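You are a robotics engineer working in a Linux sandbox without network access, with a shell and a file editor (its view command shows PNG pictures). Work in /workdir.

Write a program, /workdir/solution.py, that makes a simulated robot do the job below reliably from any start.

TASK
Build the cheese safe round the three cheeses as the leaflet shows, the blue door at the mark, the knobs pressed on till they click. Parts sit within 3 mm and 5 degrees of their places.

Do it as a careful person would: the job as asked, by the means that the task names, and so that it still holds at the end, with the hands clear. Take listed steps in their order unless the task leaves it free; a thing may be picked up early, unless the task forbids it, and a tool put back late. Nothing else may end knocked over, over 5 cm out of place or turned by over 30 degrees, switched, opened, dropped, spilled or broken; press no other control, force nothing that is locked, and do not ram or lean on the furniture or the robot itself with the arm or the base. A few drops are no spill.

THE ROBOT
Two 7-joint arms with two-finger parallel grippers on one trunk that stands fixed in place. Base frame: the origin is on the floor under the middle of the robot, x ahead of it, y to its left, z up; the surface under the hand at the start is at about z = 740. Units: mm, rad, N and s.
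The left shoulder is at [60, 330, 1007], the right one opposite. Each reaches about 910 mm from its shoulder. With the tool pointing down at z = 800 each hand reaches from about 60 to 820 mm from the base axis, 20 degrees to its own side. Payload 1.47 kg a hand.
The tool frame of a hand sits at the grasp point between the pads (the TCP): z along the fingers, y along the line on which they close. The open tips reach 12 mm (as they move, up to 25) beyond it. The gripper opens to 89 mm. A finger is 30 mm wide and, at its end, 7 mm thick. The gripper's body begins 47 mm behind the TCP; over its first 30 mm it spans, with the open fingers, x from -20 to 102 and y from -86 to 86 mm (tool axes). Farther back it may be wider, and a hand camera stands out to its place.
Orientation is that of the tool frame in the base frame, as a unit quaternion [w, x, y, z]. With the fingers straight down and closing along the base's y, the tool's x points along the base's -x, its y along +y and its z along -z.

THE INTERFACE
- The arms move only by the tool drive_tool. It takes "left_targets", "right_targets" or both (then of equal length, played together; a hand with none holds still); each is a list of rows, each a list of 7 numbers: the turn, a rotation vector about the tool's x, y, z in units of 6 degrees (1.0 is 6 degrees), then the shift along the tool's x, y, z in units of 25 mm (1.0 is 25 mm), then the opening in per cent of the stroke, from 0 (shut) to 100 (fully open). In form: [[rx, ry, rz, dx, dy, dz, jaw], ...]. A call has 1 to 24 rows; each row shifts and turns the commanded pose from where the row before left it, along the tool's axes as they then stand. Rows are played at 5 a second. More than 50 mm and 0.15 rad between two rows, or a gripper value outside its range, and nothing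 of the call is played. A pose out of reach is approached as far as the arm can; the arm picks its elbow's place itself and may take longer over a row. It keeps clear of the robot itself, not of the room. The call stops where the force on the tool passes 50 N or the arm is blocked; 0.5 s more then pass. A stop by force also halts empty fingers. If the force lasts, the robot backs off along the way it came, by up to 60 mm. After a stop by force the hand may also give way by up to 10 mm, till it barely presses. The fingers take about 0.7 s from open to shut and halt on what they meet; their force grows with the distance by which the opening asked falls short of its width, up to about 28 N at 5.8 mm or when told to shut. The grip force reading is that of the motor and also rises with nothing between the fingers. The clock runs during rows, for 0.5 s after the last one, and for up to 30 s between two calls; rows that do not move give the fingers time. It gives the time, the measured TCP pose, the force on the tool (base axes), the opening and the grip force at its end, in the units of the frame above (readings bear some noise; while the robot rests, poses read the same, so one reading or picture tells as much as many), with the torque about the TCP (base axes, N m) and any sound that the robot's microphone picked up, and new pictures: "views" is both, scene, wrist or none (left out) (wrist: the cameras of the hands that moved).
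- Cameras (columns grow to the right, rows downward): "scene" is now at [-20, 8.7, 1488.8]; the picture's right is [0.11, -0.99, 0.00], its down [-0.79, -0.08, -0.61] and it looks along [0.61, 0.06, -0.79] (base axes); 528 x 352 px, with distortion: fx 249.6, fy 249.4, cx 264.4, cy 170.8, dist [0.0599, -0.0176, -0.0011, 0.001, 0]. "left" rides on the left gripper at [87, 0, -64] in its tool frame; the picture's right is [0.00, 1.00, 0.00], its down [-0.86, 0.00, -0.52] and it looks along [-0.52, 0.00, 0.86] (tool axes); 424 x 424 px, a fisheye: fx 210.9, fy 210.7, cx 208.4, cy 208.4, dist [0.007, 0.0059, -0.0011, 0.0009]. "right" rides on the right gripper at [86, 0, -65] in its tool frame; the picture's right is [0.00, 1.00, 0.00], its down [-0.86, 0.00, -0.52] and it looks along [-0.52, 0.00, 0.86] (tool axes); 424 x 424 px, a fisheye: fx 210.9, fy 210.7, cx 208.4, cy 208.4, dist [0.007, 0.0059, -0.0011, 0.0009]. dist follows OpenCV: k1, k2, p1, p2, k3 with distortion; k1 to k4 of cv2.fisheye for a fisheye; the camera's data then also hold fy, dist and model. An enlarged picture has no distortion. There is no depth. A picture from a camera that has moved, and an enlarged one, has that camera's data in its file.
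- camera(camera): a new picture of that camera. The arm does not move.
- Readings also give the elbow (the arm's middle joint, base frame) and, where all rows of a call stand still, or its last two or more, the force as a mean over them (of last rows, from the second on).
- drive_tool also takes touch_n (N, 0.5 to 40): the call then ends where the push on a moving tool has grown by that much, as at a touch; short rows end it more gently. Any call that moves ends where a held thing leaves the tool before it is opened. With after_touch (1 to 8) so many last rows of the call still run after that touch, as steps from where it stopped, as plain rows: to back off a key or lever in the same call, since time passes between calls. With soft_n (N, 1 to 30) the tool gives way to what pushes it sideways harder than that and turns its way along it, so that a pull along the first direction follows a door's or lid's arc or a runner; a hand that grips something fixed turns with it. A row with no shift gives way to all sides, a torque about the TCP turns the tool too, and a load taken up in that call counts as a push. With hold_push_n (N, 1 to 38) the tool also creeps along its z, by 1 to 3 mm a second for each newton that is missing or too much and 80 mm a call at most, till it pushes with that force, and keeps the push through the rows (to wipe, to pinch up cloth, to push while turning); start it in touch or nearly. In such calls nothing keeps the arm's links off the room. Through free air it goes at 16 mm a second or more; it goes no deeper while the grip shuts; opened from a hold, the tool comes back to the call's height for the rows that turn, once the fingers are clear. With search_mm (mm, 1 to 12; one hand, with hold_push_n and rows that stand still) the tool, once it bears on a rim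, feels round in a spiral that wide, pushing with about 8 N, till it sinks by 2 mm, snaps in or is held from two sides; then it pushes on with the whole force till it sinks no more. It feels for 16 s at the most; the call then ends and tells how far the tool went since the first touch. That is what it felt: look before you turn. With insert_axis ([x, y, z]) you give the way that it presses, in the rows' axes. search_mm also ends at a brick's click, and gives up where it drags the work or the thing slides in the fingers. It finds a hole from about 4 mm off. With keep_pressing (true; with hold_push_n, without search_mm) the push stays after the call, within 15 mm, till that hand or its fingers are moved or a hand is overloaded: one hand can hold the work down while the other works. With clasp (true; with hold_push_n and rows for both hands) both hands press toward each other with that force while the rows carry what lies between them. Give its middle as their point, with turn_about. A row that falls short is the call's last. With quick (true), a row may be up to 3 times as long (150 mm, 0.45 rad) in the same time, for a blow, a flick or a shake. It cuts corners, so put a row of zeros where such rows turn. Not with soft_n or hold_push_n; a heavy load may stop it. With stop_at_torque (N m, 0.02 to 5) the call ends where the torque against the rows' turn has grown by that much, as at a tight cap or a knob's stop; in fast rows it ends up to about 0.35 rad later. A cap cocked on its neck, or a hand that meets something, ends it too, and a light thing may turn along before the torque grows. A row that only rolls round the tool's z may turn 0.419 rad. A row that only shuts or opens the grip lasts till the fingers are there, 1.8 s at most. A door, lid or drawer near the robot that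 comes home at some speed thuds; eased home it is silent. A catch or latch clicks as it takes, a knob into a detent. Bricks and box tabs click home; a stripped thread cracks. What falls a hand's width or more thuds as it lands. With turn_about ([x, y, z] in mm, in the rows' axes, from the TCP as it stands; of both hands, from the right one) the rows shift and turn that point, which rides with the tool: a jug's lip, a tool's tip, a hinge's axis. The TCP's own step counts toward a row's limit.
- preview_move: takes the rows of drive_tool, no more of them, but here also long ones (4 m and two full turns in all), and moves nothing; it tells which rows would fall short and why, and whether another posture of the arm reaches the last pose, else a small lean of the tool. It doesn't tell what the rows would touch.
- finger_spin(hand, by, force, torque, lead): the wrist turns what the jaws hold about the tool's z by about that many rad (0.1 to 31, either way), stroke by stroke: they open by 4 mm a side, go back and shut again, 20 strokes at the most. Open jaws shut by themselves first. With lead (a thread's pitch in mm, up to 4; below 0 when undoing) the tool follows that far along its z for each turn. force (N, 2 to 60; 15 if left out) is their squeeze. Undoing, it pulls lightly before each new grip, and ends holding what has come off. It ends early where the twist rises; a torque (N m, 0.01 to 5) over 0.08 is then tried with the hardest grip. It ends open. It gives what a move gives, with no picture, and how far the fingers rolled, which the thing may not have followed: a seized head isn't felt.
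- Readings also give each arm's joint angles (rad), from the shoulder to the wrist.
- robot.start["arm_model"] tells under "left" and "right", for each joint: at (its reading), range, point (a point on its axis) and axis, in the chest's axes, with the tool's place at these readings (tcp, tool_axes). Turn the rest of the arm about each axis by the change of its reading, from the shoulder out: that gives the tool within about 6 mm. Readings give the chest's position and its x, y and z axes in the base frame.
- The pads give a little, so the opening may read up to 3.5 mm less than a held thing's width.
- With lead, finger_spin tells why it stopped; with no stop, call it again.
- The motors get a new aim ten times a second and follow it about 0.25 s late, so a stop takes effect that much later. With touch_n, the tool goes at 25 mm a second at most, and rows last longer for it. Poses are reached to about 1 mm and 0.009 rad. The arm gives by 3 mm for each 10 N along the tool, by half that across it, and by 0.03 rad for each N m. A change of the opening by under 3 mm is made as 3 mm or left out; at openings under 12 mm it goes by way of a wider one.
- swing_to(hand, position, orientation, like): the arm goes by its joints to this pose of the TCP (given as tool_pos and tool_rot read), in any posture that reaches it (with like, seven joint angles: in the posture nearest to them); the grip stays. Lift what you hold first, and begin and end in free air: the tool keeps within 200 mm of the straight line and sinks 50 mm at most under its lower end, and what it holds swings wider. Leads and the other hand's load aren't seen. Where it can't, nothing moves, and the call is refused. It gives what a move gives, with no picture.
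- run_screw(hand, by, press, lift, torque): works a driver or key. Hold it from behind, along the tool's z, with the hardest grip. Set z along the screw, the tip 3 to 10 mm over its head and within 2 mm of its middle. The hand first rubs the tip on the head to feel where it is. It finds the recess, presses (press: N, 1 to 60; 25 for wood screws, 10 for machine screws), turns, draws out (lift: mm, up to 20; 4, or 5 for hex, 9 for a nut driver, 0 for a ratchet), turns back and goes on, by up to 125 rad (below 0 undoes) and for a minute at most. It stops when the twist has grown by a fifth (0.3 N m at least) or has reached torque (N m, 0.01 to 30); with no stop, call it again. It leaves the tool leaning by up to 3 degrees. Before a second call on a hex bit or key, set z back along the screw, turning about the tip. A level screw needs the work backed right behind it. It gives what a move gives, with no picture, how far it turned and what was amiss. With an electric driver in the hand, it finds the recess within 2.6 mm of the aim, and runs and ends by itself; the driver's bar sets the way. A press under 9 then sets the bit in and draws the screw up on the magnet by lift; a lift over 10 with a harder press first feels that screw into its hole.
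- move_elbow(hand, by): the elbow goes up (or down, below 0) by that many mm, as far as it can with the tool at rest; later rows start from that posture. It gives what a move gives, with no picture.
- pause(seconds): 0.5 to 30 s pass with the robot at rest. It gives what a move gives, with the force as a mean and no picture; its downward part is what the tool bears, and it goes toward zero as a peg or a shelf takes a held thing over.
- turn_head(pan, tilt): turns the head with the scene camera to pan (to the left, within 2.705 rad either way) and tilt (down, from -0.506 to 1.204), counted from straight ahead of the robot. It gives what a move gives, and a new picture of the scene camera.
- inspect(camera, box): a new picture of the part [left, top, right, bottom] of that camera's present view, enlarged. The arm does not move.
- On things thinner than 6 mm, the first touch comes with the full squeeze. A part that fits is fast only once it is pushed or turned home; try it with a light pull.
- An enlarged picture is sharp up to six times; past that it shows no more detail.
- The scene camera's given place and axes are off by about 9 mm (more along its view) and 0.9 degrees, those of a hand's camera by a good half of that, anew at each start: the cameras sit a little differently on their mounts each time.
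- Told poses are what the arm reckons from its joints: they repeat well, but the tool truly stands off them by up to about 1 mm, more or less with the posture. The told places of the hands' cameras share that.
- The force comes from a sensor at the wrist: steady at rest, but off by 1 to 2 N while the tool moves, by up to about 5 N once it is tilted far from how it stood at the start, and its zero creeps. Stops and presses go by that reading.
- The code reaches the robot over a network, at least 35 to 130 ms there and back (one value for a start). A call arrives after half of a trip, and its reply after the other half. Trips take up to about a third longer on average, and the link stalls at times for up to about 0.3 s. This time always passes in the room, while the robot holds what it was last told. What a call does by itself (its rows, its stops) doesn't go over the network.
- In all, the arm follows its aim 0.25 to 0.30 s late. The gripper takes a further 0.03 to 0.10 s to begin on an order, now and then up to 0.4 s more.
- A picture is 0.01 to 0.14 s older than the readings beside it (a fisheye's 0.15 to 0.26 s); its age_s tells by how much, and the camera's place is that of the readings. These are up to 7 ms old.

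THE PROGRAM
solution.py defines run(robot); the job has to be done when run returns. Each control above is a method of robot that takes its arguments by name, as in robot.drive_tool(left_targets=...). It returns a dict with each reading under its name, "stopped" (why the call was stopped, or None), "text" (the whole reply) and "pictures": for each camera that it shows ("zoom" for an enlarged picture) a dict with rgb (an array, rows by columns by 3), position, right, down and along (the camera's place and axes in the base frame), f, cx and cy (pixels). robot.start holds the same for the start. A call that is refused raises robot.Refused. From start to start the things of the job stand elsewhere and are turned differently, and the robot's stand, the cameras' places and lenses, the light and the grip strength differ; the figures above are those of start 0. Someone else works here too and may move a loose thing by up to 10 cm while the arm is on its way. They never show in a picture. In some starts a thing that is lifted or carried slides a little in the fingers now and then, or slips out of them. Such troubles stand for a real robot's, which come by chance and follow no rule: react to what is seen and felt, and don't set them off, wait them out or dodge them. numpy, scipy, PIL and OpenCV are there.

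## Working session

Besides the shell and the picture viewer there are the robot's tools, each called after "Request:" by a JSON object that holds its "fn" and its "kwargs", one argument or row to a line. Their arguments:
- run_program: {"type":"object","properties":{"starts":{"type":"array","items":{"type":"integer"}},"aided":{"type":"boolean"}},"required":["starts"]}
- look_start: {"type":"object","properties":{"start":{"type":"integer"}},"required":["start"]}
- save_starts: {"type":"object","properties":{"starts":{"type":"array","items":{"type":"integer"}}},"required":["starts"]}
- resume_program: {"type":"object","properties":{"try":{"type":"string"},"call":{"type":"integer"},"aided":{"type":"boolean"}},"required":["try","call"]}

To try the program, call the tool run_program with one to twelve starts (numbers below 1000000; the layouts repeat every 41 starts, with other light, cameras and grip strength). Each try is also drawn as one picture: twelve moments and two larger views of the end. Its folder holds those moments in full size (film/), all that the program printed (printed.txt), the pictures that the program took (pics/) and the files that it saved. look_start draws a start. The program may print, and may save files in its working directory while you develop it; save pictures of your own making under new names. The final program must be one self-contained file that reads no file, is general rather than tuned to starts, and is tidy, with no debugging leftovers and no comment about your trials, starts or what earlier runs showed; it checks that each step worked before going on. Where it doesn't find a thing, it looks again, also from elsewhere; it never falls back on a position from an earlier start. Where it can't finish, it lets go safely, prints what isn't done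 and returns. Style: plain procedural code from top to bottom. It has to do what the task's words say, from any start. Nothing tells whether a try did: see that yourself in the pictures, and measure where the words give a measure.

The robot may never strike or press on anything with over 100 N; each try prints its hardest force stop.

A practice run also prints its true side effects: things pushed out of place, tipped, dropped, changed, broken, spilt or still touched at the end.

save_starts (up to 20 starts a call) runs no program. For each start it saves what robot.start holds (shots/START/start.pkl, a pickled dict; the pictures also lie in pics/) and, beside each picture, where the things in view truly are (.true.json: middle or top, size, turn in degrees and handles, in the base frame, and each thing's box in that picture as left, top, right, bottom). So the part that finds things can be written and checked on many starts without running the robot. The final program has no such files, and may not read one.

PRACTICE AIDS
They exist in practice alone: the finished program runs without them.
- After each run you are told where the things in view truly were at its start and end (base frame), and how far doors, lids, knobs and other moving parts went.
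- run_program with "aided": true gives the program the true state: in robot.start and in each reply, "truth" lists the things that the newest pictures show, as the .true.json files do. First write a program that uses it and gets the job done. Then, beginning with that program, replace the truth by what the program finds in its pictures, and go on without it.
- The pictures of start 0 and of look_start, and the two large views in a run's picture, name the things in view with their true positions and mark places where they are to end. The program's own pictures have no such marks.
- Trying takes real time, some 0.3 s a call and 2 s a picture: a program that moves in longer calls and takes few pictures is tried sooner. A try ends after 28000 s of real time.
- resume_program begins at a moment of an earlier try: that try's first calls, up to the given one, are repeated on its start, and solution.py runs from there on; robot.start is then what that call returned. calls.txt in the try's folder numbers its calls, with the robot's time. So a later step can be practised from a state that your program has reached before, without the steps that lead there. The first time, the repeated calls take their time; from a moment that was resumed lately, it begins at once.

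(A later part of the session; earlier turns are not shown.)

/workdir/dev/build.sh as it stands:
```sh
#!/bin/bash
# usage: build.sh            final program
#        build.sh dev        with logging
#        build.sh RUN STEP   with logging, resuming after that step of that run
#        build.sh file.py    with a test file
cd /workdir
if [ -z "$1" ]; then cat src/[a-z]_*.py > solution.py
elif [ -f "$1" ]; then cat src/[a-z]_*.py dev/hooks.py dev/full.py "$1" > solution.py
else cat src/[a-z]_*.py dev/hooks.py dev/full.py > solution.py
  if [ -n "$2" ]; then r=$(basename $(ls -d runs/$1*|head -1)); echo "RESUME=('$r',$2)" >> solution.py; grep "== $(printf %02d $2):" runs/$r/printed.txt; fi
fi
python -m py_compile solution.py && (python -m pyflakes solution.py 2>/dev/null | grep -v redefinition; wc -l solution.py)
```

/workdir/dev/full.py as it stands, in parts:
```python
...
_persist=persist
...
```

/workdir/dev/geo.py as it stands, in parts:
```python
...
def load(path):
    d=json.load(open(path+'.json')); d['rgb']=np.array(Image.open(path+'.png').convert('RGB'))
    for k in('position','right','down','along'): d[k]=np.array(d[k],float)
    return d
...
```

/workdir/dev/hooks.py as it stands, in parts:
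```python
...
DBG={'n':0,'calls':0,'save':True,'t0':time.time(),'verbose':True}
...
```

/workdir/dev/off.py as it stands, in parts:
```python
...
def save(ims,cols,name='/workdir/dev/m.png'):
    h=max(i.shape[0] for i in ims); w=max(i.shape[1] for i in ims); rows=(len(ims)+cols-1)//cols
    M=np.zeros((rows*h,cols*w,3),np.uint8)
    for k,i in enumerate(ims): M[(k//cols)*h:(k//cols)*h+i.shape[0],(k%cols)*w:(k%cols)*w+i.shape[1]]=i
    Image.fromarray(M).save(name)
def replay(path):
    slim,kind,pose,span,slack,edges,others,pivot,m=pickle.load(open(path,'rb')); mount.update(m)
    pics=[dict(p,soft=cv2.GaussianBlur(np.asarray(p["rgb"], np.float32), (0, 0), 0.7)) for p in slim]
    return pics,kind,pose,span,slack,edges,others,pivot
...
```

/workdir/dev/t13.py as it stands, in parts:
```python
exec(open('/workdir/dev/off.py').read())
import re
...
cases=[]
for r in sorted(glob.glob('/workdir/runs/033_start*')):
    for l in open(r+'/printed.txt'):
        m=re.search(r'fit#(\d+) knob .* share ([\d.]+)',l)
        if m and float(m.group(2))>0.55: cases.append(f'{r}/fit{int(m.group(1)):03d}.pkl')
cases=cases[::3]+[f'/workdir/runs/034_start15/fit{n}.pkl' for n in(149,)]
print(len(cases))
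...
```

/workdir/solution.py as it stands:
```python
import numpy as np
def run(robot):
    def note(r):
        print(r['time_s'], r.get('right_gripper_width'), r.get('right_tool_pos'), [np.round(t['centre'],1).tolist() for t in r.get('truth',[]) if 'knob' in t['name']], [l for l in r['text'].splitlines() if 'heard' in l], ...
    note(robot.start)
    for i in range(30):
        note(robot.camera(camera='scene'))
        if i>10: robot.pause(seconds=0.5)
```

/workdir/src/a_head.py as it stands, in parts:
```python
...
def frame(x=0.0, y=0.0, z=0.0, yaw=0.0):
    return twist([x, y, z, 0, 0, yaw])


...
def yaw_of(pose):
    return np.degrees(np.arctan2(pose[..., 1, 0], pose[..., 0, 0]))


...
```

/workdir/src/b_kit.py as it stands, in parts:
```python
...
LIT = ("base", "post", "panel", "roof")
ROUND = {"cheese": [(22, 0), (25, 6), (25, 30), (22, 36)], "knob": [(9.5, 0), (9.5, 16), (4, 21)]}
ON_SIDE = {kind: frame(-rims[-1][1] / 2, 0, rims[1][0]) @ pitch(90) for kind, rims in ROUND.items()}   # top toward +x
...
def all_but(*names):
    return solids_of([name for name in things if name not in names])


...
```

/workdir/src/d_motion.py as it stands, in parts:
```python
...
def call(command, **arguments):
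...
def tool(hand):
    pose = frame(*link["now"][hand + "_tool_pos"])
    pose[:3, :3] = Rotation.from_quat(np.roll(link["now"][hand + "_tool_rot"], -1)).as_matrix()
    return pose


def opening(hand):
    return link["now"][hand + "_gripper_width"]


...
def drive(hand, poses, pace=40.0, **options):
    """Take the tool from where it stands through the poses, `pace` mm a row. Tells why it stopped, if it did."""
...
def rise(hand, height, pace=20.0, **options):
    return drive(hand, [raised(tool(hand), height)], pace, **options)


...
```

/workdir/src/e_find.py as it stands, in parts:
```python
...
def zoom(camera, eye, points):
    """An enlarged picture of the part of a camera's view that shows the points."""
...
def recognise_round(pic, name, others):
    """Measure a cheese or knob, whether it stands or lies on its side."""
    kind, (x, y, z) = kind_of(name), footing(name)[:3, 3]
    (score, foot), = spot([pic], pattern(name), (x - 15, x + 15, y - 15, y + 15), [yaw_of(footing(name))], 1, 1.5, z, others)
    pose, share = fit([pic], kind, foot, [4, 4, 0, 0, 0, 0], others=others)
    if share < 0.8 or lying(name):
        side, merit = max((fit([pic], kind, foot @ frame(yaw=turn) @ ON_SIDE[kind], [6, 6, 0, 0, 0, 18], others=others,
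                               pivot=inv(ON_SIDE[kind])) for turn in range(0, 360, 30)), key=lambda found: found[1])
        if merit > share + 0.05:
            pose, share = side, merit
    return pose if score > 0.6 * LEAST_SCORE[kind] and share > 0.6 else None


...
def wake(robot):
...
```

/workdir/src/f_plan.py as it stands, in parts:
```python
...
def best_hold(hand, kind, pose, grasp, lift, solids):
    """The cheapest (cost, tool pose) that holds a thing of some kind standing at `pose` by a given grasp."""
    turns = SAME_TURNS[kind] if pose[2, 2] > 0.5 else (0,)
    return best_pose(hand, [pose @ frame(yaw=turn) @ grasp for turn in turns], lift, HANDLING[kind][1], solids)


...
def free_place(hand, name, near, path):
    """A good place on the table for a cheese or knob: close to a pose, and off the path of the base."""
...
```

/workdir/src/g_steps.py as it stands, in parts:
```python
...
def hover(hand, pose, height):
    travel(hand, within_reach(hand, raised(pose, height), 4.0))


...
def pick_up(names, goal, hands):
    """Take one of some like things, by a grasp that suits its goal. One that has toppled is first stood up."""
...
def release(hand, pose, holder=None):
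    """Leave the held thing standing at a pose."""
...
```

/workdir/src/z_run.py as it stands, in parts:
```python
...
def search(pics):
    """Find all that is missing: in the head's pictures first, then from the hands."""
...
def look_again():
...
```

```bash
cd /workdir; sed -i 's/"knob": \[(9.5, 0), (9.5, 16), (4, 21)\]}/"knob": [(8.9, 0), (9.4, 0.5), (9.4, 15.7), (4, 21)]}/' src/b_kit.py
cat > dev/t14.py <<'E'
exec(open('/workdir/dev/off.py').read())
import re
from multiprocessing import Pool
cases=[]
for r in sorted(glob.glob('/workdir/runs/033_start*')):
    for l in open(r+'/printed.txt'):
        m=re.search(r'fit#(\d+) (knob|cheese) .* share ([\d.]+)',l)
        if m and float(m.group(3))>0.55: cases.append(f'{r}/fit{int(m.group(1)):03d}.pkl')
cases=cases[::2]+[f'/workdir/runs/034_start15/fit{n}.pkl' for n in(144,)]
def one(c):
    pics,kind,foot,span,slack,edges,others,pivot=replay(c); out=[]
    for dz in(0,0.7):
        pose,share=fit(pics,kind,foot,[4,4,0,0,0,0],[4,4,dz,0,0,0],others=others)
        side=sorted(fit(pics,kind,foot@frame(yaw=t)@ON_SIDE[kind],[6,6,0,0,0,18],[4,4,dz,0,0,10],others=others,pivot=inv(ON_SIDE[kind]))[1] for t in range(0,360,30))
        out+=[share,side[-1],pose[2,3]-740]
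    return kind,out
with Pool(2) as p: R=p.map(one,cases)
for k in ROUND:
    A=np.array([o for kk,o in R[:-1] if kk==k]); print(k,len(A)); print(A.min(0),A.mean(0),A.max(0),sep='\n'); print('margin',(A[:,0]-A[:,1]).min(),(A[:,3]-A[:,4]).min())
print(R[-1])
E
time timeout 550 python dev/t14.py
```

```text
cheese 13
[0.88 0.36 0.   0.91 0.36 0.02]
[0.92 0.45 0.   0.94 0.45 0.36]
[0.96 0.51 0.   0.96 0.54 0.55]
margin 0.40085248332097856 0.4051148999258709
knob 30
[ 0.86  0.49  0.    0.86  0.49 -0.1 ]
[0.98 0.57 0.   0.98 0.58 0.39]
[1.   0.67 0.   1.   0.69 0.79]
margin 0.3032212885154062 0.26050420168067223
('knob', [np.float64(0.2647058823529412), np.float64(0.9880952380952381), np.float64(0.0), np.float64(0.3235294117647059), np.float64(0.9880952380952381), np.float64(0.22414086013998258)])
real	0m21.089s
user	0m37.925s
sys	0m0.180s
```

```bash
cd /workdir; sed -i 's/        if merit > share + 0.05:/        if merit > max(share + 0.05, 0.7):/' src/e_find.py
cat > dev/x_carry.py <<'E'

# ---- carry test
DBG['save']=False
fit=_fit
def knobs_true(cam='scene'):
    r=call("camera",camera=cam)
    return [np.round(t['centre']).astype(int).tolist() for t in r.get('truth',[]) if 'knob' in t['name']]
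_cl=check_load
def check_load(hand,stopped):
    if hand in load and jaw[hand]==GENTLE and (opening(hand)<17.9 or 'left the tool' in (stopped or '')):
        jaw[hand]=0.0; return _cl(hand,'left the tool')
    return _cl(hand,stopped)
GENTLE=17.0
def run(robot):
    wake(robot); _persist(find_kit); i=0; events=0
    while link['now']['time_s']<700 and events<7:
        i+=1; gentle=events%2==0
        try:
            names=[n for n in KNOBS if n in things]
            if not names: break
            hand=pick_up(names,None,('right',)); name=load[hand][0]
            if gentle: jaw[hand]=GENTLE
            at=free_place('right',name,frame(600,-300),[things['base']])
            pose=best_hold(hand,'knob',at,inv(load[hand][1]),30,all_but())[1]
            hover(hand,pose,22); p=tool(hand); print('@@ carry',i,'gentle' if gentle else 'shut','t',link['now']['time_s'],'w',opening(hand),'g',link['now']['right_gripper_force'])
            for k in range(3): drive(hand,[frame(0,s*38,0)@p for s in (1,0,-1,0)*3+(0,)])
            rise(hand,-30,3.0,touch_n=3.0); release(hand,at)
        except Trouble as t:
            print('@@ trouble',t,'gentle' if gentle else 'shut','at',tool('right')[:3,3],'yaw',round(yaw_of(tool('right'))),'t',link['now']['time_s'])
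            if 'slipped' in str(t):
                events+=1
                for k in range(8):
                    print('@@   ',link['now']['time_s'],knobs_true('right'),knobs_true()); call('pause',seconds=0.5)
            try: look_again()
            except Trouble as t: print('@@ lost',t)
        except Exception: traceback.print_exc(file=__import__('sys').stdout); break
    print(('.'*999+'\n')*3,'events',events,'carries',i)
E
dev/build.sh dev/x_carry.py
```

```text
1824 solution.py
```

Request:
{"fn": "run_program", "kwargs": {
  "starts": [0,15,16,18],
  "aided": true
}}

```text
start 0: the program ran to its end; ended at 715 s after 516 calls; force stops 0; side effects: none; picture: runs/036_start0/film.png
truly, at the start (base frame, mm): cheese safe base middle [722.0, -12.0, 757.0], turned 105.0 degrees; small round cheese middle [464.0, -150.0, 758.0], turned 167.0 degrees; small round cheese middle [502.0, -291.0, 758.0], turned -84.0 degrees; small round cheese middle [472.0, -370.0, 758.0], turned -168.0 degrees; grooved post middle [523.0, 276.0, 831.0], turned -91.0 degrees; grooved post middle [522.0, 216.0, 831.0], turned -91.0 degrees; grooved post middle [521.0, 156.0, 831.0], turned 89.0 degrees; grooved post middle [520.0, 96.0, 831.0], turned -1.0 degrees; gauze panel middle [688.0, 324.0, 810.0], turned -127.0 degrees; gauze panel middle [722.0, 299.0, 810.0], turned -127.0 degrees; gauze panel middle [755.0, 273.0, 810.0], turned -127.0 degrees; sliding door panel middle [790.0, 247.0, 829.0], turned -127.0 degrees; cheese safe roof middle [755.0, -371.0, 757.0], turned -164.0 degrees; post knob middle [538.0, -17.0, 750.0], turned 158.0 degrees; post knob middle [433.0, 140.0, 750.0], turned 163.0 degrees; post knob middle [539.0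, -70.0, 750.0], turned 62.0 degrees
truly, at the end (base frame, mm): cheese safe base middle [722.0, -12.0, 757.0], turned 105.0 degrees; small round cheese middle [464.0, -150.0, 758.0], turned 167.0 degrees; small round cheese middle [502.0, -291.0, 758.0], turned -84.0 degrees; small round cheese middle [472.0, -370.0, 758.0], turned -168.0 degrees; grooved post middle [523.0, 276.0, 831.0], turned -91.0 degrees; grooved post middle [522.0, 216.0, 831.0], turned -91.0 degrees; grooved post middle [521.0, 156.0, 831.0], turned 89.0 degrees; grooved post middle [520.0, 96.0, 831.0], turned -1.0 degrees; gauze panel middle [688.0, 324.0, 810.0], turned -127.0 degrees; gauze panel middle [722.0, 299.0, 810.0], turned -127.0 degrees; gauze panel middle [755.0, 273.0, 810.0], turned -127.0 degrees; sliding door panel middle [790.0, 247.0, 829.0], turned -127.0 degrees; cheese safe roof middle [755.0, -371.0, 757.0], turned -164.0 degrees; post knob middle [585.0, -326.0, 751.0], turned 110.0 degrees; post knob middle [433.0, 140.0, 750.0], turned 163.0 degrees; post knob middle [539.0, -70.0, 750.0], turned 62.0 degrees
..............................................................................................................................................................................................................................................................................................................................................................................................................................................................................................
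.......................................................................................................................................................................................................................................................................................................................................................................................................................................................................................................................................................................................................................................................................................................................................................................................................................................................................................................................................................................................................................................
.......................................................................................................................................................................................................................................................................................................................................................................................................................................................................................................................................................................................................................................................................................................................................................................................................................................................................................................................................................................................................................................
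 events 2 carries 28

start 15: the program ran to its end; ended at 705 s after 422 calls; force stops 0; side effects: none; picture: runs/036_start15/film.png
truly, at the start (base frame, mm): cheese safe base middle [636.0, 17.0, 757.0], turned -78.0 degrees; small round cheese middle [406.0, -188.0, 758.0], turned 128.0 degrees; small round cheese middle [413.0, -325.0, 758.0], turned 91.0 degrees; small round cheese middle [366.0, -429.0, 758.0], turned -128.0 degrees; grooved post middle [467.0, 396.0, 831.0], turned -97.0 degrees; grooved post middle [460.0, 337.0, 831.0], turned -97.0 degrees; grooved post middle [453.0, 277.0, 831.0], turned 83.0 degrees; grooved post middle [446.0, 217.0, 831.0], turned -7.0 degrees; gauze panel middle [558.0, 303.0, 810.0], turned -97.0 degrees; gauze panel middle [600.0, 298.0, 810.0], turned -97.0 degrees; gauze panel middle [641.0, 292.0, 810.0], turned -97.0 degrees; sliding door panel middle [685.0, 287.0, 829.0], turned -97.0 degrees; cheese safe roof middle [590.0, -313.0, 757.0], turned 4.0 degrees; post knob middle [450.0, 15.0, 750.0], turned 146.0 degrees; post knob middle [477.0, 125.0, 750.0], turned -62.0 degrees; post knob middle [408.0, 98.0, 750.0], turned 148.0 degrees
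truly, at the end (base frame, mm): cheese safe base middle [636.0, 17.0, 757.0], turned -78.0 degrees; small round cheese middle [406.0, -188.0, 758.0], turned 128.0 degrees; small round cheese middle [413.0, -325.0, 758.0], turned 91.0 degrees; small round cheese middle [366.0, -429.0, 758.0], turned -128.0 degrees; grooved post middle [467.0, 396.0, 831.0], turned -97.0 degrees; grooved post middle [460.0, 337.0, 831.0], turned -97.0 degrees; grooved post middle [453.0, 277.0, 831.0], turned 83.0 degrees; grooved post middle [446.0, 217.0, 831.0], turned -7.0 degrees; gauze panel middle [558.0, 303.0, 810.0], turned -97.0 degrees; gauze panel middle [600.0, 298.0, 810.0], turned -97.0 degrees; gauze panel middle [641.0, 292.0, 810.0], turned -97.0 degrees; sliding door panel middle [685.0, 287.0, 829.0], turned -97.0 degrees; cheese safe roof middle [590.0, -313.0, 757.0], turned 4.0 degrees; post knob middle [610.0, -522.0, 749.0], turned 168.0 degrees; post knob middle [477.0, 125.0, 750.0], turned -62.0 degrees; post knob middle [408.0, 98.0, 750.0], turned 148.0 degrees
..............................................................................................................................................................................................................................................................................................................................................................................................................................................................................................
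.......................................................................................................................................................................................................................................................................................................................................................................................................................................................................................................................................................................................................................................................................................................................................................................................................................................................................................................................................................................................................................................
.......................................................................................................................................................................................................................................................................................................................................................................................................................................................................................................................................................................................................................................................................................................................................................................................................................................................................................................................................................................................................................................
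 events 2 carries 18

start 16: the program ran to its end; ended at 718 s after 470 calls; force stops 0; side effects: none; picture: runs/036_start16/film.png
truly, at the start (base frame, mm): cheese safe base middle [500.0, 94.0, 757.0], turned 97.0 degrees; small round cheese middle [332.0, -165.0, 758.0], turned 150.0 degrees; small round cheese middle [331.0, -256.0, 758.0], turned 141.0 degrees; small round cheese middle [309.0, -364.0, 758.0], turned 10.0 degrees; grooved post middle [339.0, 459.0, 831.0], turned -83.0 degrees; grooved post middle [346.0, 399.0, 831.0], turned -83.0 degrees; grooved post middle [353.0, 340.0, 831.0], turned 97.0 degrees; grooved post middle [359.0, 280.0, 831.0], turned 7.0 degrees; gauze panel middle [470.0, 336.0, 810.0], turned -90.0 degrees; gauze panel middle [512.0, 337.0, 810.0], turned -90.0 degrees; gauze panel middle [554.0, 337.0, 810.0], turned -90.0 degrees; sliding door panel middle [598.0, 337.0, 829.0], turned -90.0 degrees; cheese safe roof middle [534.0, -233.0, 757.0], turned 90.0 degrees; post knob middle [354.0, 138.0, 750.0], turned -13.0 degrees; post knob middle [359.0, 92.0, 750.0], turned -86.0 degrees; post knob middle [280.0, -13.0, 750.0], turned -67.0 degrees
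truly, at the end (base frame, mm): cheese safe base middle [500.0, 94.0, 757.0], turned 97.0 degrees; small round cheese middle [332.0, -165.0, 758.0], turned 150.0 degrees; small round cheese middle [331.0, -256.0, 758.0], turned 141.0 degrees; small round cheese middle [309.0, -364.0, 758.0], turned 10.0 degrees; grooved post middle [339.0, 459.0, 831.0], turned -83.0 degrees; grooved post middle [346.0, 399.0, 831.0], turned -83.0 degrees; grooved post middle [353.0, 340.0, 831.0], turned 97.0 degrees; grooved post middle [359.0, 280.0, 831.0], turned 7.0 degrees; gauze panel middle [470.0, 336.0, 810.0], turned -90.0 degrees; gauze panel middle [512.0, 337.0, 810.0], turned -90.0 degrees; gauze panel middle [554.0, 337.0, 810.0], turned -90.0 degrees; sliding door panel middle [598.0, 337.0, 829.0], turned -90.0 degrees; cheese safe roof middle [534.0, -233.0, 757.0], turned 90.0 degrees; post knob middle [354.0, 138.0, 750.0], turned -13.0 degrees; post knob middle [359.0, 92.0, 750.0], turned -86.0 degrees; post knob middle [280.0, -13.0, 750.0], turned -67.0 degrees
..............................................................................................................................................................................................................................................................................................................................................................................................................................................................................................
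.......................................................................................................................................................................................................................................................................................................................................................................................................................................................................................................................................................................................................................................................................................................................................................................................................................................................................................................................................................................................................................................
.......................................................................................................................................................................................................................................................................................................................................................................................................................................................................................................................................................................................................................................................................................................................................................................................................................................................................................................................................................................................................................................
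 events 3 carries 26

start 18: the program ran to its end; ended at 702 s after 443 calls; force stops 0; side effects: cs knob on the floor; picture: runs/036_start18/film.png
truly, at the start (base frame, mm): cheese safe base middle [562.0, 57.0, 757.0], turned -79.0 degrees; small round cheese middle [407.0, -148.0, 758.0], turned -127.0 degrees; small round cheese middle [313.0, -302.0, 758.0], turned -173.0 degrees; small round cheese middle [427.0, -482.0, 758.0], turned -95.0 degrees; grooved post middle [365.0, 450.0, 831.0], turned -83.0 degrees; grooved post middle [372.0, 390.0, 831.0], turned -83.0 degrees; grooved post middle [379.0, 331.0, 831.0], turned 97.0 degrees; grooved post middle [386.0, 271.0, 831.0], turned 7.0 degrees; gauze panel middle [503.0, 301.0, 810.0], turned -65.0 degrees; gauze panel middle [541.0, 319.0, 810.0], turned -65.0 degrees; gauze panel middle [579.0, 336.0, 810.0], turned -65.0 degrees; sliding door panel middle [618.0, 355.0, 829.0], turned -65.0 degrees; cheese safe roof middle [628.0, -293.0, 757.0], turned 179.0 degrees; post knob middle [396.0, 194.0, 750.0], turned -61.0 degrees; post knob middle [390.0, 21.0, 750.0], turned 109.0 degrees; post knob middle [344.0, 47.0, 750.0], turned 4.0 degrees
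truly, at the end (base frame, mm): cheese safe base middle [562.0, 57.0, 757.0], turned -79.0 degrees; small round cheese middle [407.0, -148.0, 758.0], turned -127.0 degrees; small round cheese middle [313.0, -302.0, 758.0], turned -173.0 degrees; small round cheese middle [427.0, -482.0, 758.0], turned -95.0 degrees; grooved post middle [365.0, 450.0, 831.0], turned -83.0 degrees; grooved post middle [372.0, 390.0, 831.0], turned -83.0 degrees; grooved post middle [379.0, 331.0, 831.0], turned 97.0 degrees; grooved post middle [386.0, 271.0, 831.0], turned 7.0 degrees; gauze panel middle [503.0, 301.0, 810.0], turned -65.0 degrees; gauze panel middle [541.0, 319.0, 810.0], turned -65.0 degrees; gauze panel middle [579.0, 336.0, 810.0], turned -65.0 degrees; sliding door panel middle [618.0, 355.0, 829.0], turned -65.0 degrees; cheese safe roof middle [628.0, -293.0, 757.0], turned 179.0 degrees; post knob middle [396.0, 194.0, 750.0], turned -61.0 degrees; post knob middle [478.0, -345.0, 749.0], turned -171.0 degrees; post knob middle [344.0, 47.0, 750.0], turned 3.0 degrees
..............................................................................................................................................................................................................................................................................................................................................................................................................................................................................................
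.......................................................................................................................................................................................................................................................................................................................................................................................................................................................................................................................................................................................................................................................................................................................................................................................................................................................................................................................................................................................................................................
.......................................................................................................................................................................................................................................................................................................................................................................................................................................................................................................................................................................................................................................................................................................................................................................................................................................................................................................................................................................................................................................
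 events 4 carries 13
```

```bash
cd /workdir; for s in 0 15 16 18; do echo "--- $s"; grep "@@ trouble\|@@ lost\|heard\|Error" runs/036_start$s/printed.txt | sed -E 's/ +/ /g' | cut -c1-170 | head -14; done; grep "@@ carry" runs/036_start15/printed.txt | head -8 | tr '\n' ';'
```

```text
--- 0
@@ trouble the knob slipped out of the fingers gentle at [ 564.3 -382.9 790.1] yaw 45 t 258.4
@@ trouble the knob slipped out of the fingers shut at [ 565.1 -409.7 788.5] yaw -60 t 375.5
@@ trouble the knob is not where it was gentle at [ 586.3 -326.6 807. ] yaw 0 t 403.7
@@ trouble the knob is not where it was gentle at [ 587.8 -330.4 806.9] yaw 0 t 421.9
@@ trouble the knob is not where it was gentle at [ 582.6 -327.7 807.5] yaw 0 t 444.3
@@ trouble the knob is not where it was gentle at [ 582.3 -327. 807.5] yaw 0 t 466.9
@@ trouble the knob is not where it was gentle at [ 582.6 -326.9 807.2] yaw 0 t 489.6
@@ trouble the knob is not where it was gentle at [ 582.7 -326.9 806.7] yaw 0 t 512.5
@@ trouble the knob is not where it was gentle at [ 587.4 -327.4 807.4] yaw 0 t 530.8
@@ trouble the knob is not where it was gentle at [ 582.2 -327.3 808.3] yaw 0 t 554.0
@@ trouble the knob is not where it was gentle at [ 582.1 -326.7 806.8] yaw 0 t 580.2
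@@ trouble the knob is not where it was gentle at [ 586.7 -325.6 807.9] yaw 0 t 599.7
@@ trouble the knob is not where it was gentle at [ 582.5 -327.7 807.7] yaw 0 t 624.1
@@ trouble the knob is not where it was gentle at [ 585.9 -329.4 806.9] yaw 0 t 642.8
--- 15
@@ trouble the knob is not where it was gentle at [450.2 15.2 807.5] yaw 90 t 54.4
@@ trouble the knob slipped out of the fingers gentle at [ 600.8 -504.7 789.7] yaw -15 t 167.8
@@ trouble the knob slipped out of the fingers shut at [ 600. -504.5 790. ] yaw -60 t 435.2
@@ trouble the knob does not stay in place gentle at [ 605.9 -536.2 810.5] yaw -101 t 527.1
@@ trouble the knob does not stay in place gentle at [ 611.8 -511.2 809.5] yaw 79 t 611.6
@@ trouble the knob does not stay in place gentle at [ 605.5 -537.3 809.6] yaw -101 t 697.5
--- 16
@@ trouble the knob slipped out of the fingers gentle at [ 599.4 -421.1 789.4] yaw 45 t 61.5
@@ trouble the knob slipped out of the fingers shut at [ 599.4 -395.4 788.6] yaw -60 t 301.4
@@ trouble the knob slipped out of the fingers gentle at [ 600.1 -420.7 789.3] yaw -60 t 528.2
--- 18
@@ trouble the knob slipped out of the fingers gentle at [ 432.6 -299.3 789.3] yaw 60 t 64.0
@@ trouble the knob slipped out of the fingers shut at [ 432.1 -300.9 788.6] yaw 30 t 110.4
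@@ lost the knob is not seen
@@ trouble the knob slipped out of the fingers gentle at [ 432.5 -300.1 788.5] yaw 0 t 221.4
@@ lost the knob is not seen
@@ trouble the knob slipped out of the fingers shut at [ 431. -318. 789.5] yaw 0 t 512.1
@@ lost the knob is not seen
@@ trouble the knob does not stay in place gentle at [ 479.4 -360.2 809.9] yaw -84 t 651.5
@@ lost the knob is not seen
@@ carry 2 gentle t 89.7 w 18.9 g 15.3;@@ carry 3 gentle t 116.9 w 18.9 g 15.4;@@ carry 4 gentle t 142.3 w 18.9 g 15.7;@@ carry 6 shut t 202.2 w 18.9 g 26.4;@@ carry 7 shut t 226.9 w 18.9 g 26.5;@@ carry 8 shut t 251.8 w 18.9 g 26.6;@@ carry 9 shut t 276.8 w 18.9 g 26.6;@@ carry 10 shut t 301.9 w 18.9 g 27.1;
```

```bash
cd /workdir; python - <<'E'
import re,numpy as np
for s in (0,15,16,18):
    L=[l for l in open(f'runs/036_start{s}/printed.txt') if l.startswith('@@')]
    for i,l in enumerate(L):
        if 'slipped' in l:
            p=np.array(re.search(r'at \[([^\]]*)\]',l).group(1).split(),float); yaw=int(re.search(r'yaw (-?\d+)',l).group(1))
            tr=[]
            for m in L[i+1:i+9]:
                ks=[np.array(eval(x)) for x in re.findall(r'\[-?\d+, -?\d+, -?\d+\]',m)]
                k=min(ks,key=lambda k:np.linalg.norm(k[:2]-p[:2])) if ks else None
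                tr.append(None if k is None or np.linalg.norm(k[:2]-p[:2])>260 else (k-[round(p[0]),round(p[1]),0]).tolist())
            print(s,'gentle' if 'gentle' in l else 'shut',yaw,str([tr[j] for j in(0,1,2,4,7)]).replace(' ',''))
E
grep "@@\|TROUBLE" runs/036_start15/printed.txt | grep -v "@@    " | sed -n '22,40p' | cut -c1-160; grep -A30 "TROUBLE.*slipped" runs/036_start15/printed.txt | grep -v "@@" | tail -22 | cut -c1-160
```

```text
0 gentle 45 [[0,0,750],[0,0,750],[0,0,750],[0,0,750],[0,0,750]]
0 shut -60 [[20,84,751],[20,84,751],[20,84,751],[20,84,751],[20,84,751]]
15 gentle -15 [[2,2,750],[2,2,750],[2,2,750],[2,2,750],[2,2,750]]
15 shut -60 [[10,-18,749],[10,-18,749],[10,-18,749],[10,-18,749],[10,-18,749]]
16 gentle 45 [None,None,None,None,None]
16 shut -60 [None,None,None,None,None]
16 gentle -60 [None,None,None,None,None]
18 gentle 60 [None,None,None,None,None]
18 shut 30 [None,None,None,None,None]
18 gentle 0 [None,None,None,None,None]
18 shut 0 [[47,-26,749],[47,-27,749],[47,-27,749],[47,-27,749],[47,-27,749]]
!! [368] t=611.6 TROUBLE ('the knob does not stay in place',) in pick_up < run < <module> < _run_code < _run_module_as_main
@@ trouble the knob does not stay in place gentle at [ 611.8 -511.2  809.5] yaw 79 t 611.6
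!! [413] t=697.5 TROUBLE ('the knob does not stay in place',) in pick_up < run < <module> < _run_code < _run_module_as_main
@@ trouble the knob does not stay in place gentle at [ 605.5 -537.3  809.6] yaw -101 t 697.5
  [132] set_jaw t=216.0 ['right', 42.0] ->  pos [ 601.  -505.4  767.9] F [-0.3 -0.3  0.1] w 42.5 g 0.0 
  [139] set_jaw t=224.5 ['right', 0.0] ->  pos [ 601.6 -504.2  768.1] F [-0.2  0.   0.2] w 18.9 g 27.6 
  [146] set_jaw t=241.1 ['right', 42.0] ->  pos [ 599.3 -503.5  766.1] F [-0.2  0.   0.2] w 42.5 g 0.0 
  [153] set_jaw t=249.6 ['right', 0.0] ->  pos [ 599.9 -503.2  767. ] F [-0.3  0.1  0.1] w 18.9 g 26.9 
  [160] set_jaw t=265.9 ['right', 42.0] ->  pos [ 599.1 -502.8  766.9] F [-0.4  0.   0.2] w 42.5 g 0.0 
  [167] set_jaw t=274.4 ['right', 0.0] ->  pos [ 601.2 -503.   767.8] F [-0.4  0.2  0.3] w 18.9 g 26.7 
  [174] set_jaw t=290.8 ['right', 42.0] ->  pos [ 600.4 -505.6  767.2] F [-0.3  0.1  0.4] w 42.5 g 0.1 
  [181] set_jaw t=299.5 ['right', 0.0] ->  pos [ 601.7 -504.8  766.5] F [-0.3 -0.1  0.2] w 18.9 g 26.6 
  [188] set_jaw t=316.1 ['right', 42.0] ->  pos [ 600.3 -503.8  766.3] F [-0.3 -0.2  0.5] w 42.5 g 0.0 
  [195] set_jaw t=324.4 ['right', 0.0] ->  pos [ 599.9 -503.5  766.7] F [-0.2  0.   0.2] w 18.9 g 26.6 
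  [202] set_jaw t=340.7 ['right', 42.0] ->  pos [ 601.2 -503.5  766.5] F [-0.4 -0.1  0.3] w 42.5 g 0.0 
  [209] set_jaw t=349.2 ['right', 0.0] ->  pos [ 600.7 -503.2  767.3] F [-0.1  0.   0.2] w 18.9 g 27.1 
  [216] set_jaw t=365.4 ['right', 42.0] ->  pos [ 600.6 -504.2  767. ] F [-0.1 -0.1  0.3] w 42.5 g 0.0 
--
!! [256] t=435.2 TROUBLE ('the knob slipped out of the fingers',) in check_load < check_load < drive < run < <module> < _run_code
!! [323] t=527.1 TROUBLE ('the knob does not stay in place',) in pick_up < run < <module> < _run_code < _run_module_as_main
!! [368] t=611.6 TROUBLE ('the knob does not stay in place',) in pick_up < run < <module> < _run_code < _run_module_as_main
!! [413] t=697.5 TROUBLE ('the knob does not stay in place',) in pick_up < run < <module> < _run_code < _run_module_as_main
................................................................................................................................................................
................................................................................................................................................................
................................................................................................................................................................
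 events 2 carries 18
```

```bash
cd /workdir; for s in 16 18; do grep -A24 "@@ trouble.*slipped" runs/036_start$s/printed.txt | grep "@@ trouble\|@@ lost\|set_jaw.*0.0\]" | awk '/@@ trouble/{n=0} n++<2' | sed -E 's/ +/ /g' | cut -c1-130; done; grep "@@ carry" runs/036_start1[68]/printed.txt | grep gentle | awk '{print $(NF-2),$NF}' | sort | uniq -c | sort -rn | head -5; ls runs/036_start0/pics | tail -5;  ls runs/036_start15/pics | tail -5; python - <<'E'
from PIL import Image
import glob
a=[Image.open([f for f in sorted(glob.glob(f'runs/036_start{s}/pics/*zoom.png')) if Image.open(f).size[0]==424][-k]) for s,k in ((0,1),(15,1),(15,2),(18,3))]
m=Image.new('RGB',(4*424,424))
for i,x in enumerate(a): m.paste(x,(i*424,0))
m.save('dev/m.png')
E
```

```text
@@ trouble the knob slipped out of the fingers gentle at [ 599.4 -421.1 789.4] yaw 45 t 61.5
 [69] set_jaw t=98.4 ['right', 0.0] -> pos [502.5 -96. 767.7] F [ 0.1 -0.1 0.3] w 18.9 g 27.8 
@@ trouble the knob slipped out of the fingers shut at [ 599.4 -395.4 788.6] yaw -60 t 301.4
 [225] set_jaw t=331.0 ['right', 0.0] -> pos [ 602.5 -441.3 768.2] F [ 0.4 0.1 -0.2] w 18.9 g 27.7 
@@ trouble the knob slipped out of the fingers gentle at [ 600.1 -420.7 789.3] yaw -60 t 528.2
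 [378] set_jaw t=557.9 ['right', 0.0] -> pos [ 601.5 -419.4 767. ] F [-0.5 -0.1 -0.2] w 18.9 g 27.7 
@@ trouble the knob slipped out of the fingers gentle at [ 432.6 -299.3 789.3] yaw 60 t 64.0
 [69] set_jaw t=105.8 ['right', 0.0] -> pos [361.3 -25. 767.9] F [ 0.2 -0.1 -0.2] w 18.9 g 27.8 
@@ trouble the knob slipped out of the fingers shut at [ 432.1 -300.9 788.6] yaw 30 t 110.4
@@ lost the knob is not seen
@@ trouble the knob slipped out of the fingers gentle at [ 432.5 -300.1 788.5] yaw 0 t 221.4
@@ lost the knob is not seen
@@ trouble the knob slipped out of the fingers shut at [ 431. -318. 789.5] yaw 0 t 512.1
@@ lost the knob is not seen
@@ trouble the knob does not stay in place gentle at [ 479.4 -360.2 809.9] yaw -84 t 651.5
@@ lost the knob is not seen
      2 18.9 16.3
      2 18.9 15.9
      2 18.9 15.8
      1 18.9 16.0
      1 18.9 15.3
548_zoom.png
549_zoom.json
549_zoom.png
550_zoom.json
550_zoom.png
461_zoom.png
462_zoom.json
462_zoom.png
463_zoom.json
463_zoom.png
```

View /workdir/dev/m.png

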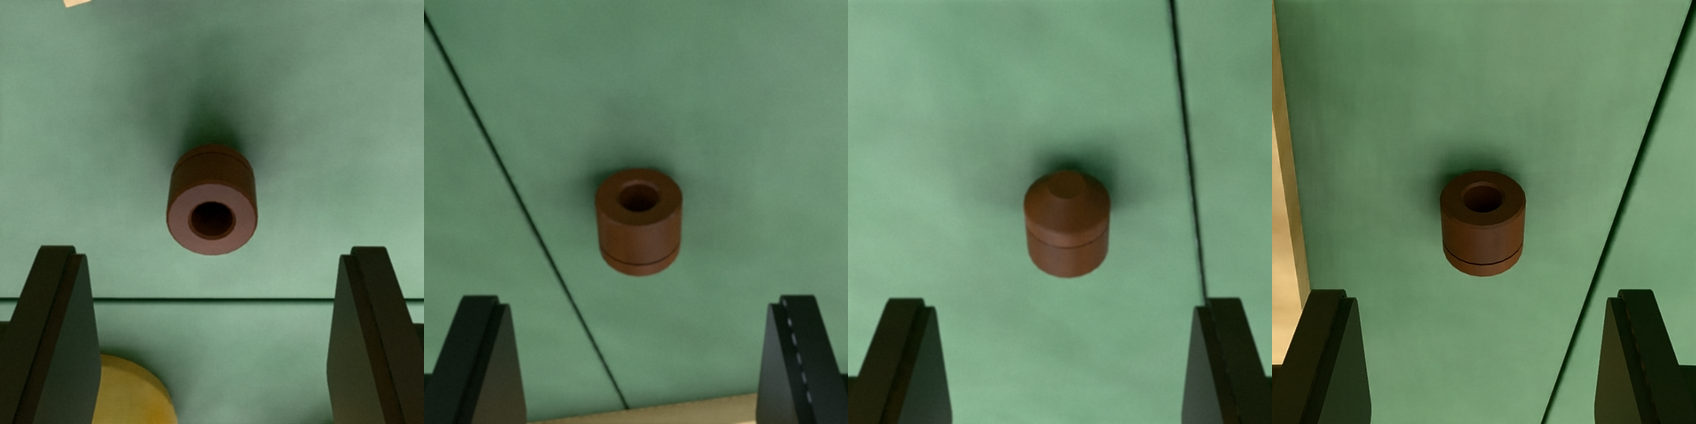

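```bash
cd /workdir; for s in 0 15 16 18; do grep -B3 "@@ trouble.*slipped" runs/036_start$s/printed.txt | sed -E 's/ +/ /g; s/TROUBLE.* in check_load < check_load//; s/-> pos//; s/F \[.*//' | cut -c1-110 | grep -v "^--" | paste - - - - | cut -c1-330; done
```

```text
 [132] set_jaw t=247.5 ['right', 42.0]  [ 564.6 -384. 767.6] 	 [139] set_jaw t=255.8 ['right', 0.0]  [ 564.8 -384.2 768.2] 	!! [141] t=258.4  < drive < travel < hover < run	@@ trouble the knob slipped out of the fingers gentle at [ 564.3 -382.9 790.1] yaw 45 t 258.4
@@ carry 13 shut t 366.8 w 18.8 g 27.7	 [228] drive_tool t=375.5 stopped=stopped in row 8 (right hand): the held thing left the tool; the commanded p	!! [228] t=375.5  < drive < run < <module> < _run_code	@@ trouble the knob slipped out of the fingers shut at [ 565.1 -409.7 788.5] yaw -60 t 375.5
 [77] set_jaw t=156.3 ['right', 42.0]  [ 601.1 -502.8 767.6] 	 [84] set_jaw t=164.8 ['right', 0.0]  [ 601.2 -503. 767.8] 	!! [86] t=167.8  < drive < travel < hover < run	@@ trouble the knob slipped out of the fingers gentle at [ 600.8 -504.7 789.7] yaw -15 t 167.8
@@ carry 15 shut t 424.9 w 18.9 g 27.4	 [256] drive_tool t=435.2 stopped=stopped in row 13 (right hand): the held thing left the tool; the commanded 	!! [256] t=435.2  < drive < run < <module> < _run_code	@@ trouble the knob slipped out of the fingers shut at [ 600. -504.5 790. ] yaw -60 t 435.2
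 [21] adjust t=37.3 ['scene', 1.0] -> True [-5.85 -2.98 -1.06 0.78 -0.31 0.85] [500.38 94.03] 96.52	 [27] set_jaw t=56.6 ['right', 0.0]  [502.7 -97.8 767.5] 	!! [29] t=61.5  < drive < travel < hover < run	@@ trouble the knob slipped out of the fingers gentle at [ 599.4 -421.1 789.4] yaw 45 t 61.5
@@ carry 10 shut t 293.3 w 18.9 g 28.1	 [186] drive_tool t=301.4 stopped=stopped in row 6 (right hand): the held thing left the tool; the commanded p	!! [186] t=301.4  < drive < run < <module> < _run_code	@@ trouble the knob slipped out of the fingers shut at [ 599.4 -395.4 788.6] yaw -60 t 301.4
 [330] set_jaw t=517.7 ['right', 42.0]  [ 600.8 -419.3 767.2] 	 [337] set_jaw t=525.5 ['right', 0.0]  [ 601.2 -419.8 767.5] 	!! [339] t=528.2  < drive < travel < hover < run	@@ trouble the knob slipped out of the fingers gentle at [ 600.1 -420.7 789.3] yaw -60 t 528.2
 [21] adjust t=39.0 ['scene', 1.0] -> True [ 0.79 1.17 -4.17 0.05 0.43 -0.92] [562.53 57.05] -78.64	 [27] set_jaw t=58.8 ['right', 0.0]  [344.1 48.4 766.9] 	!! [29] t=64.0  < drive < travel < hover < run	@@ trouble the knob slipped out of the fingers gentle at [ 432.6 -299.3 789.3] yaw 60 t 64.0
 [69] set_jaw t=105.8 ['right', 0.0]  [361.3 -25. 767.9] 	 [71] drive_tool t=110.4 stopped=stopped in row 13 (right hand): the held thing left the tool; the commanded p	!! [71] t=110.4  < drive < travel < hover < run	@@ trouble the knob slipped out of the fingers shut at [ 432.1 -300.9 788.6] yaw 30 t 110.4
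@@ lost the knob is not seen	 [146] set_jaw t=216.7 ['right', 0.0]  [390.4 20.7 767. ] 	!! [148] t=221.4  < drive < travel < hover < run	@@ trouble the knob slipped out of the fingers gentle at [ 432.5 -300.1 788.5] yaw 0 t 221.4
@@ carry 12 shut t 506.6 w 18.9 g 27.7	 [325] drive_tool t=512.1 stopped=stopped in row 8 (right hand): the held thing left the tool; the commanded p	!! [325] t=512.1  < drive < run < <module> < _run_code	@@ trouble the knob slipped out of the fingers shut at [ 431. -318. 789.5] yaw 0 t 512.1
```

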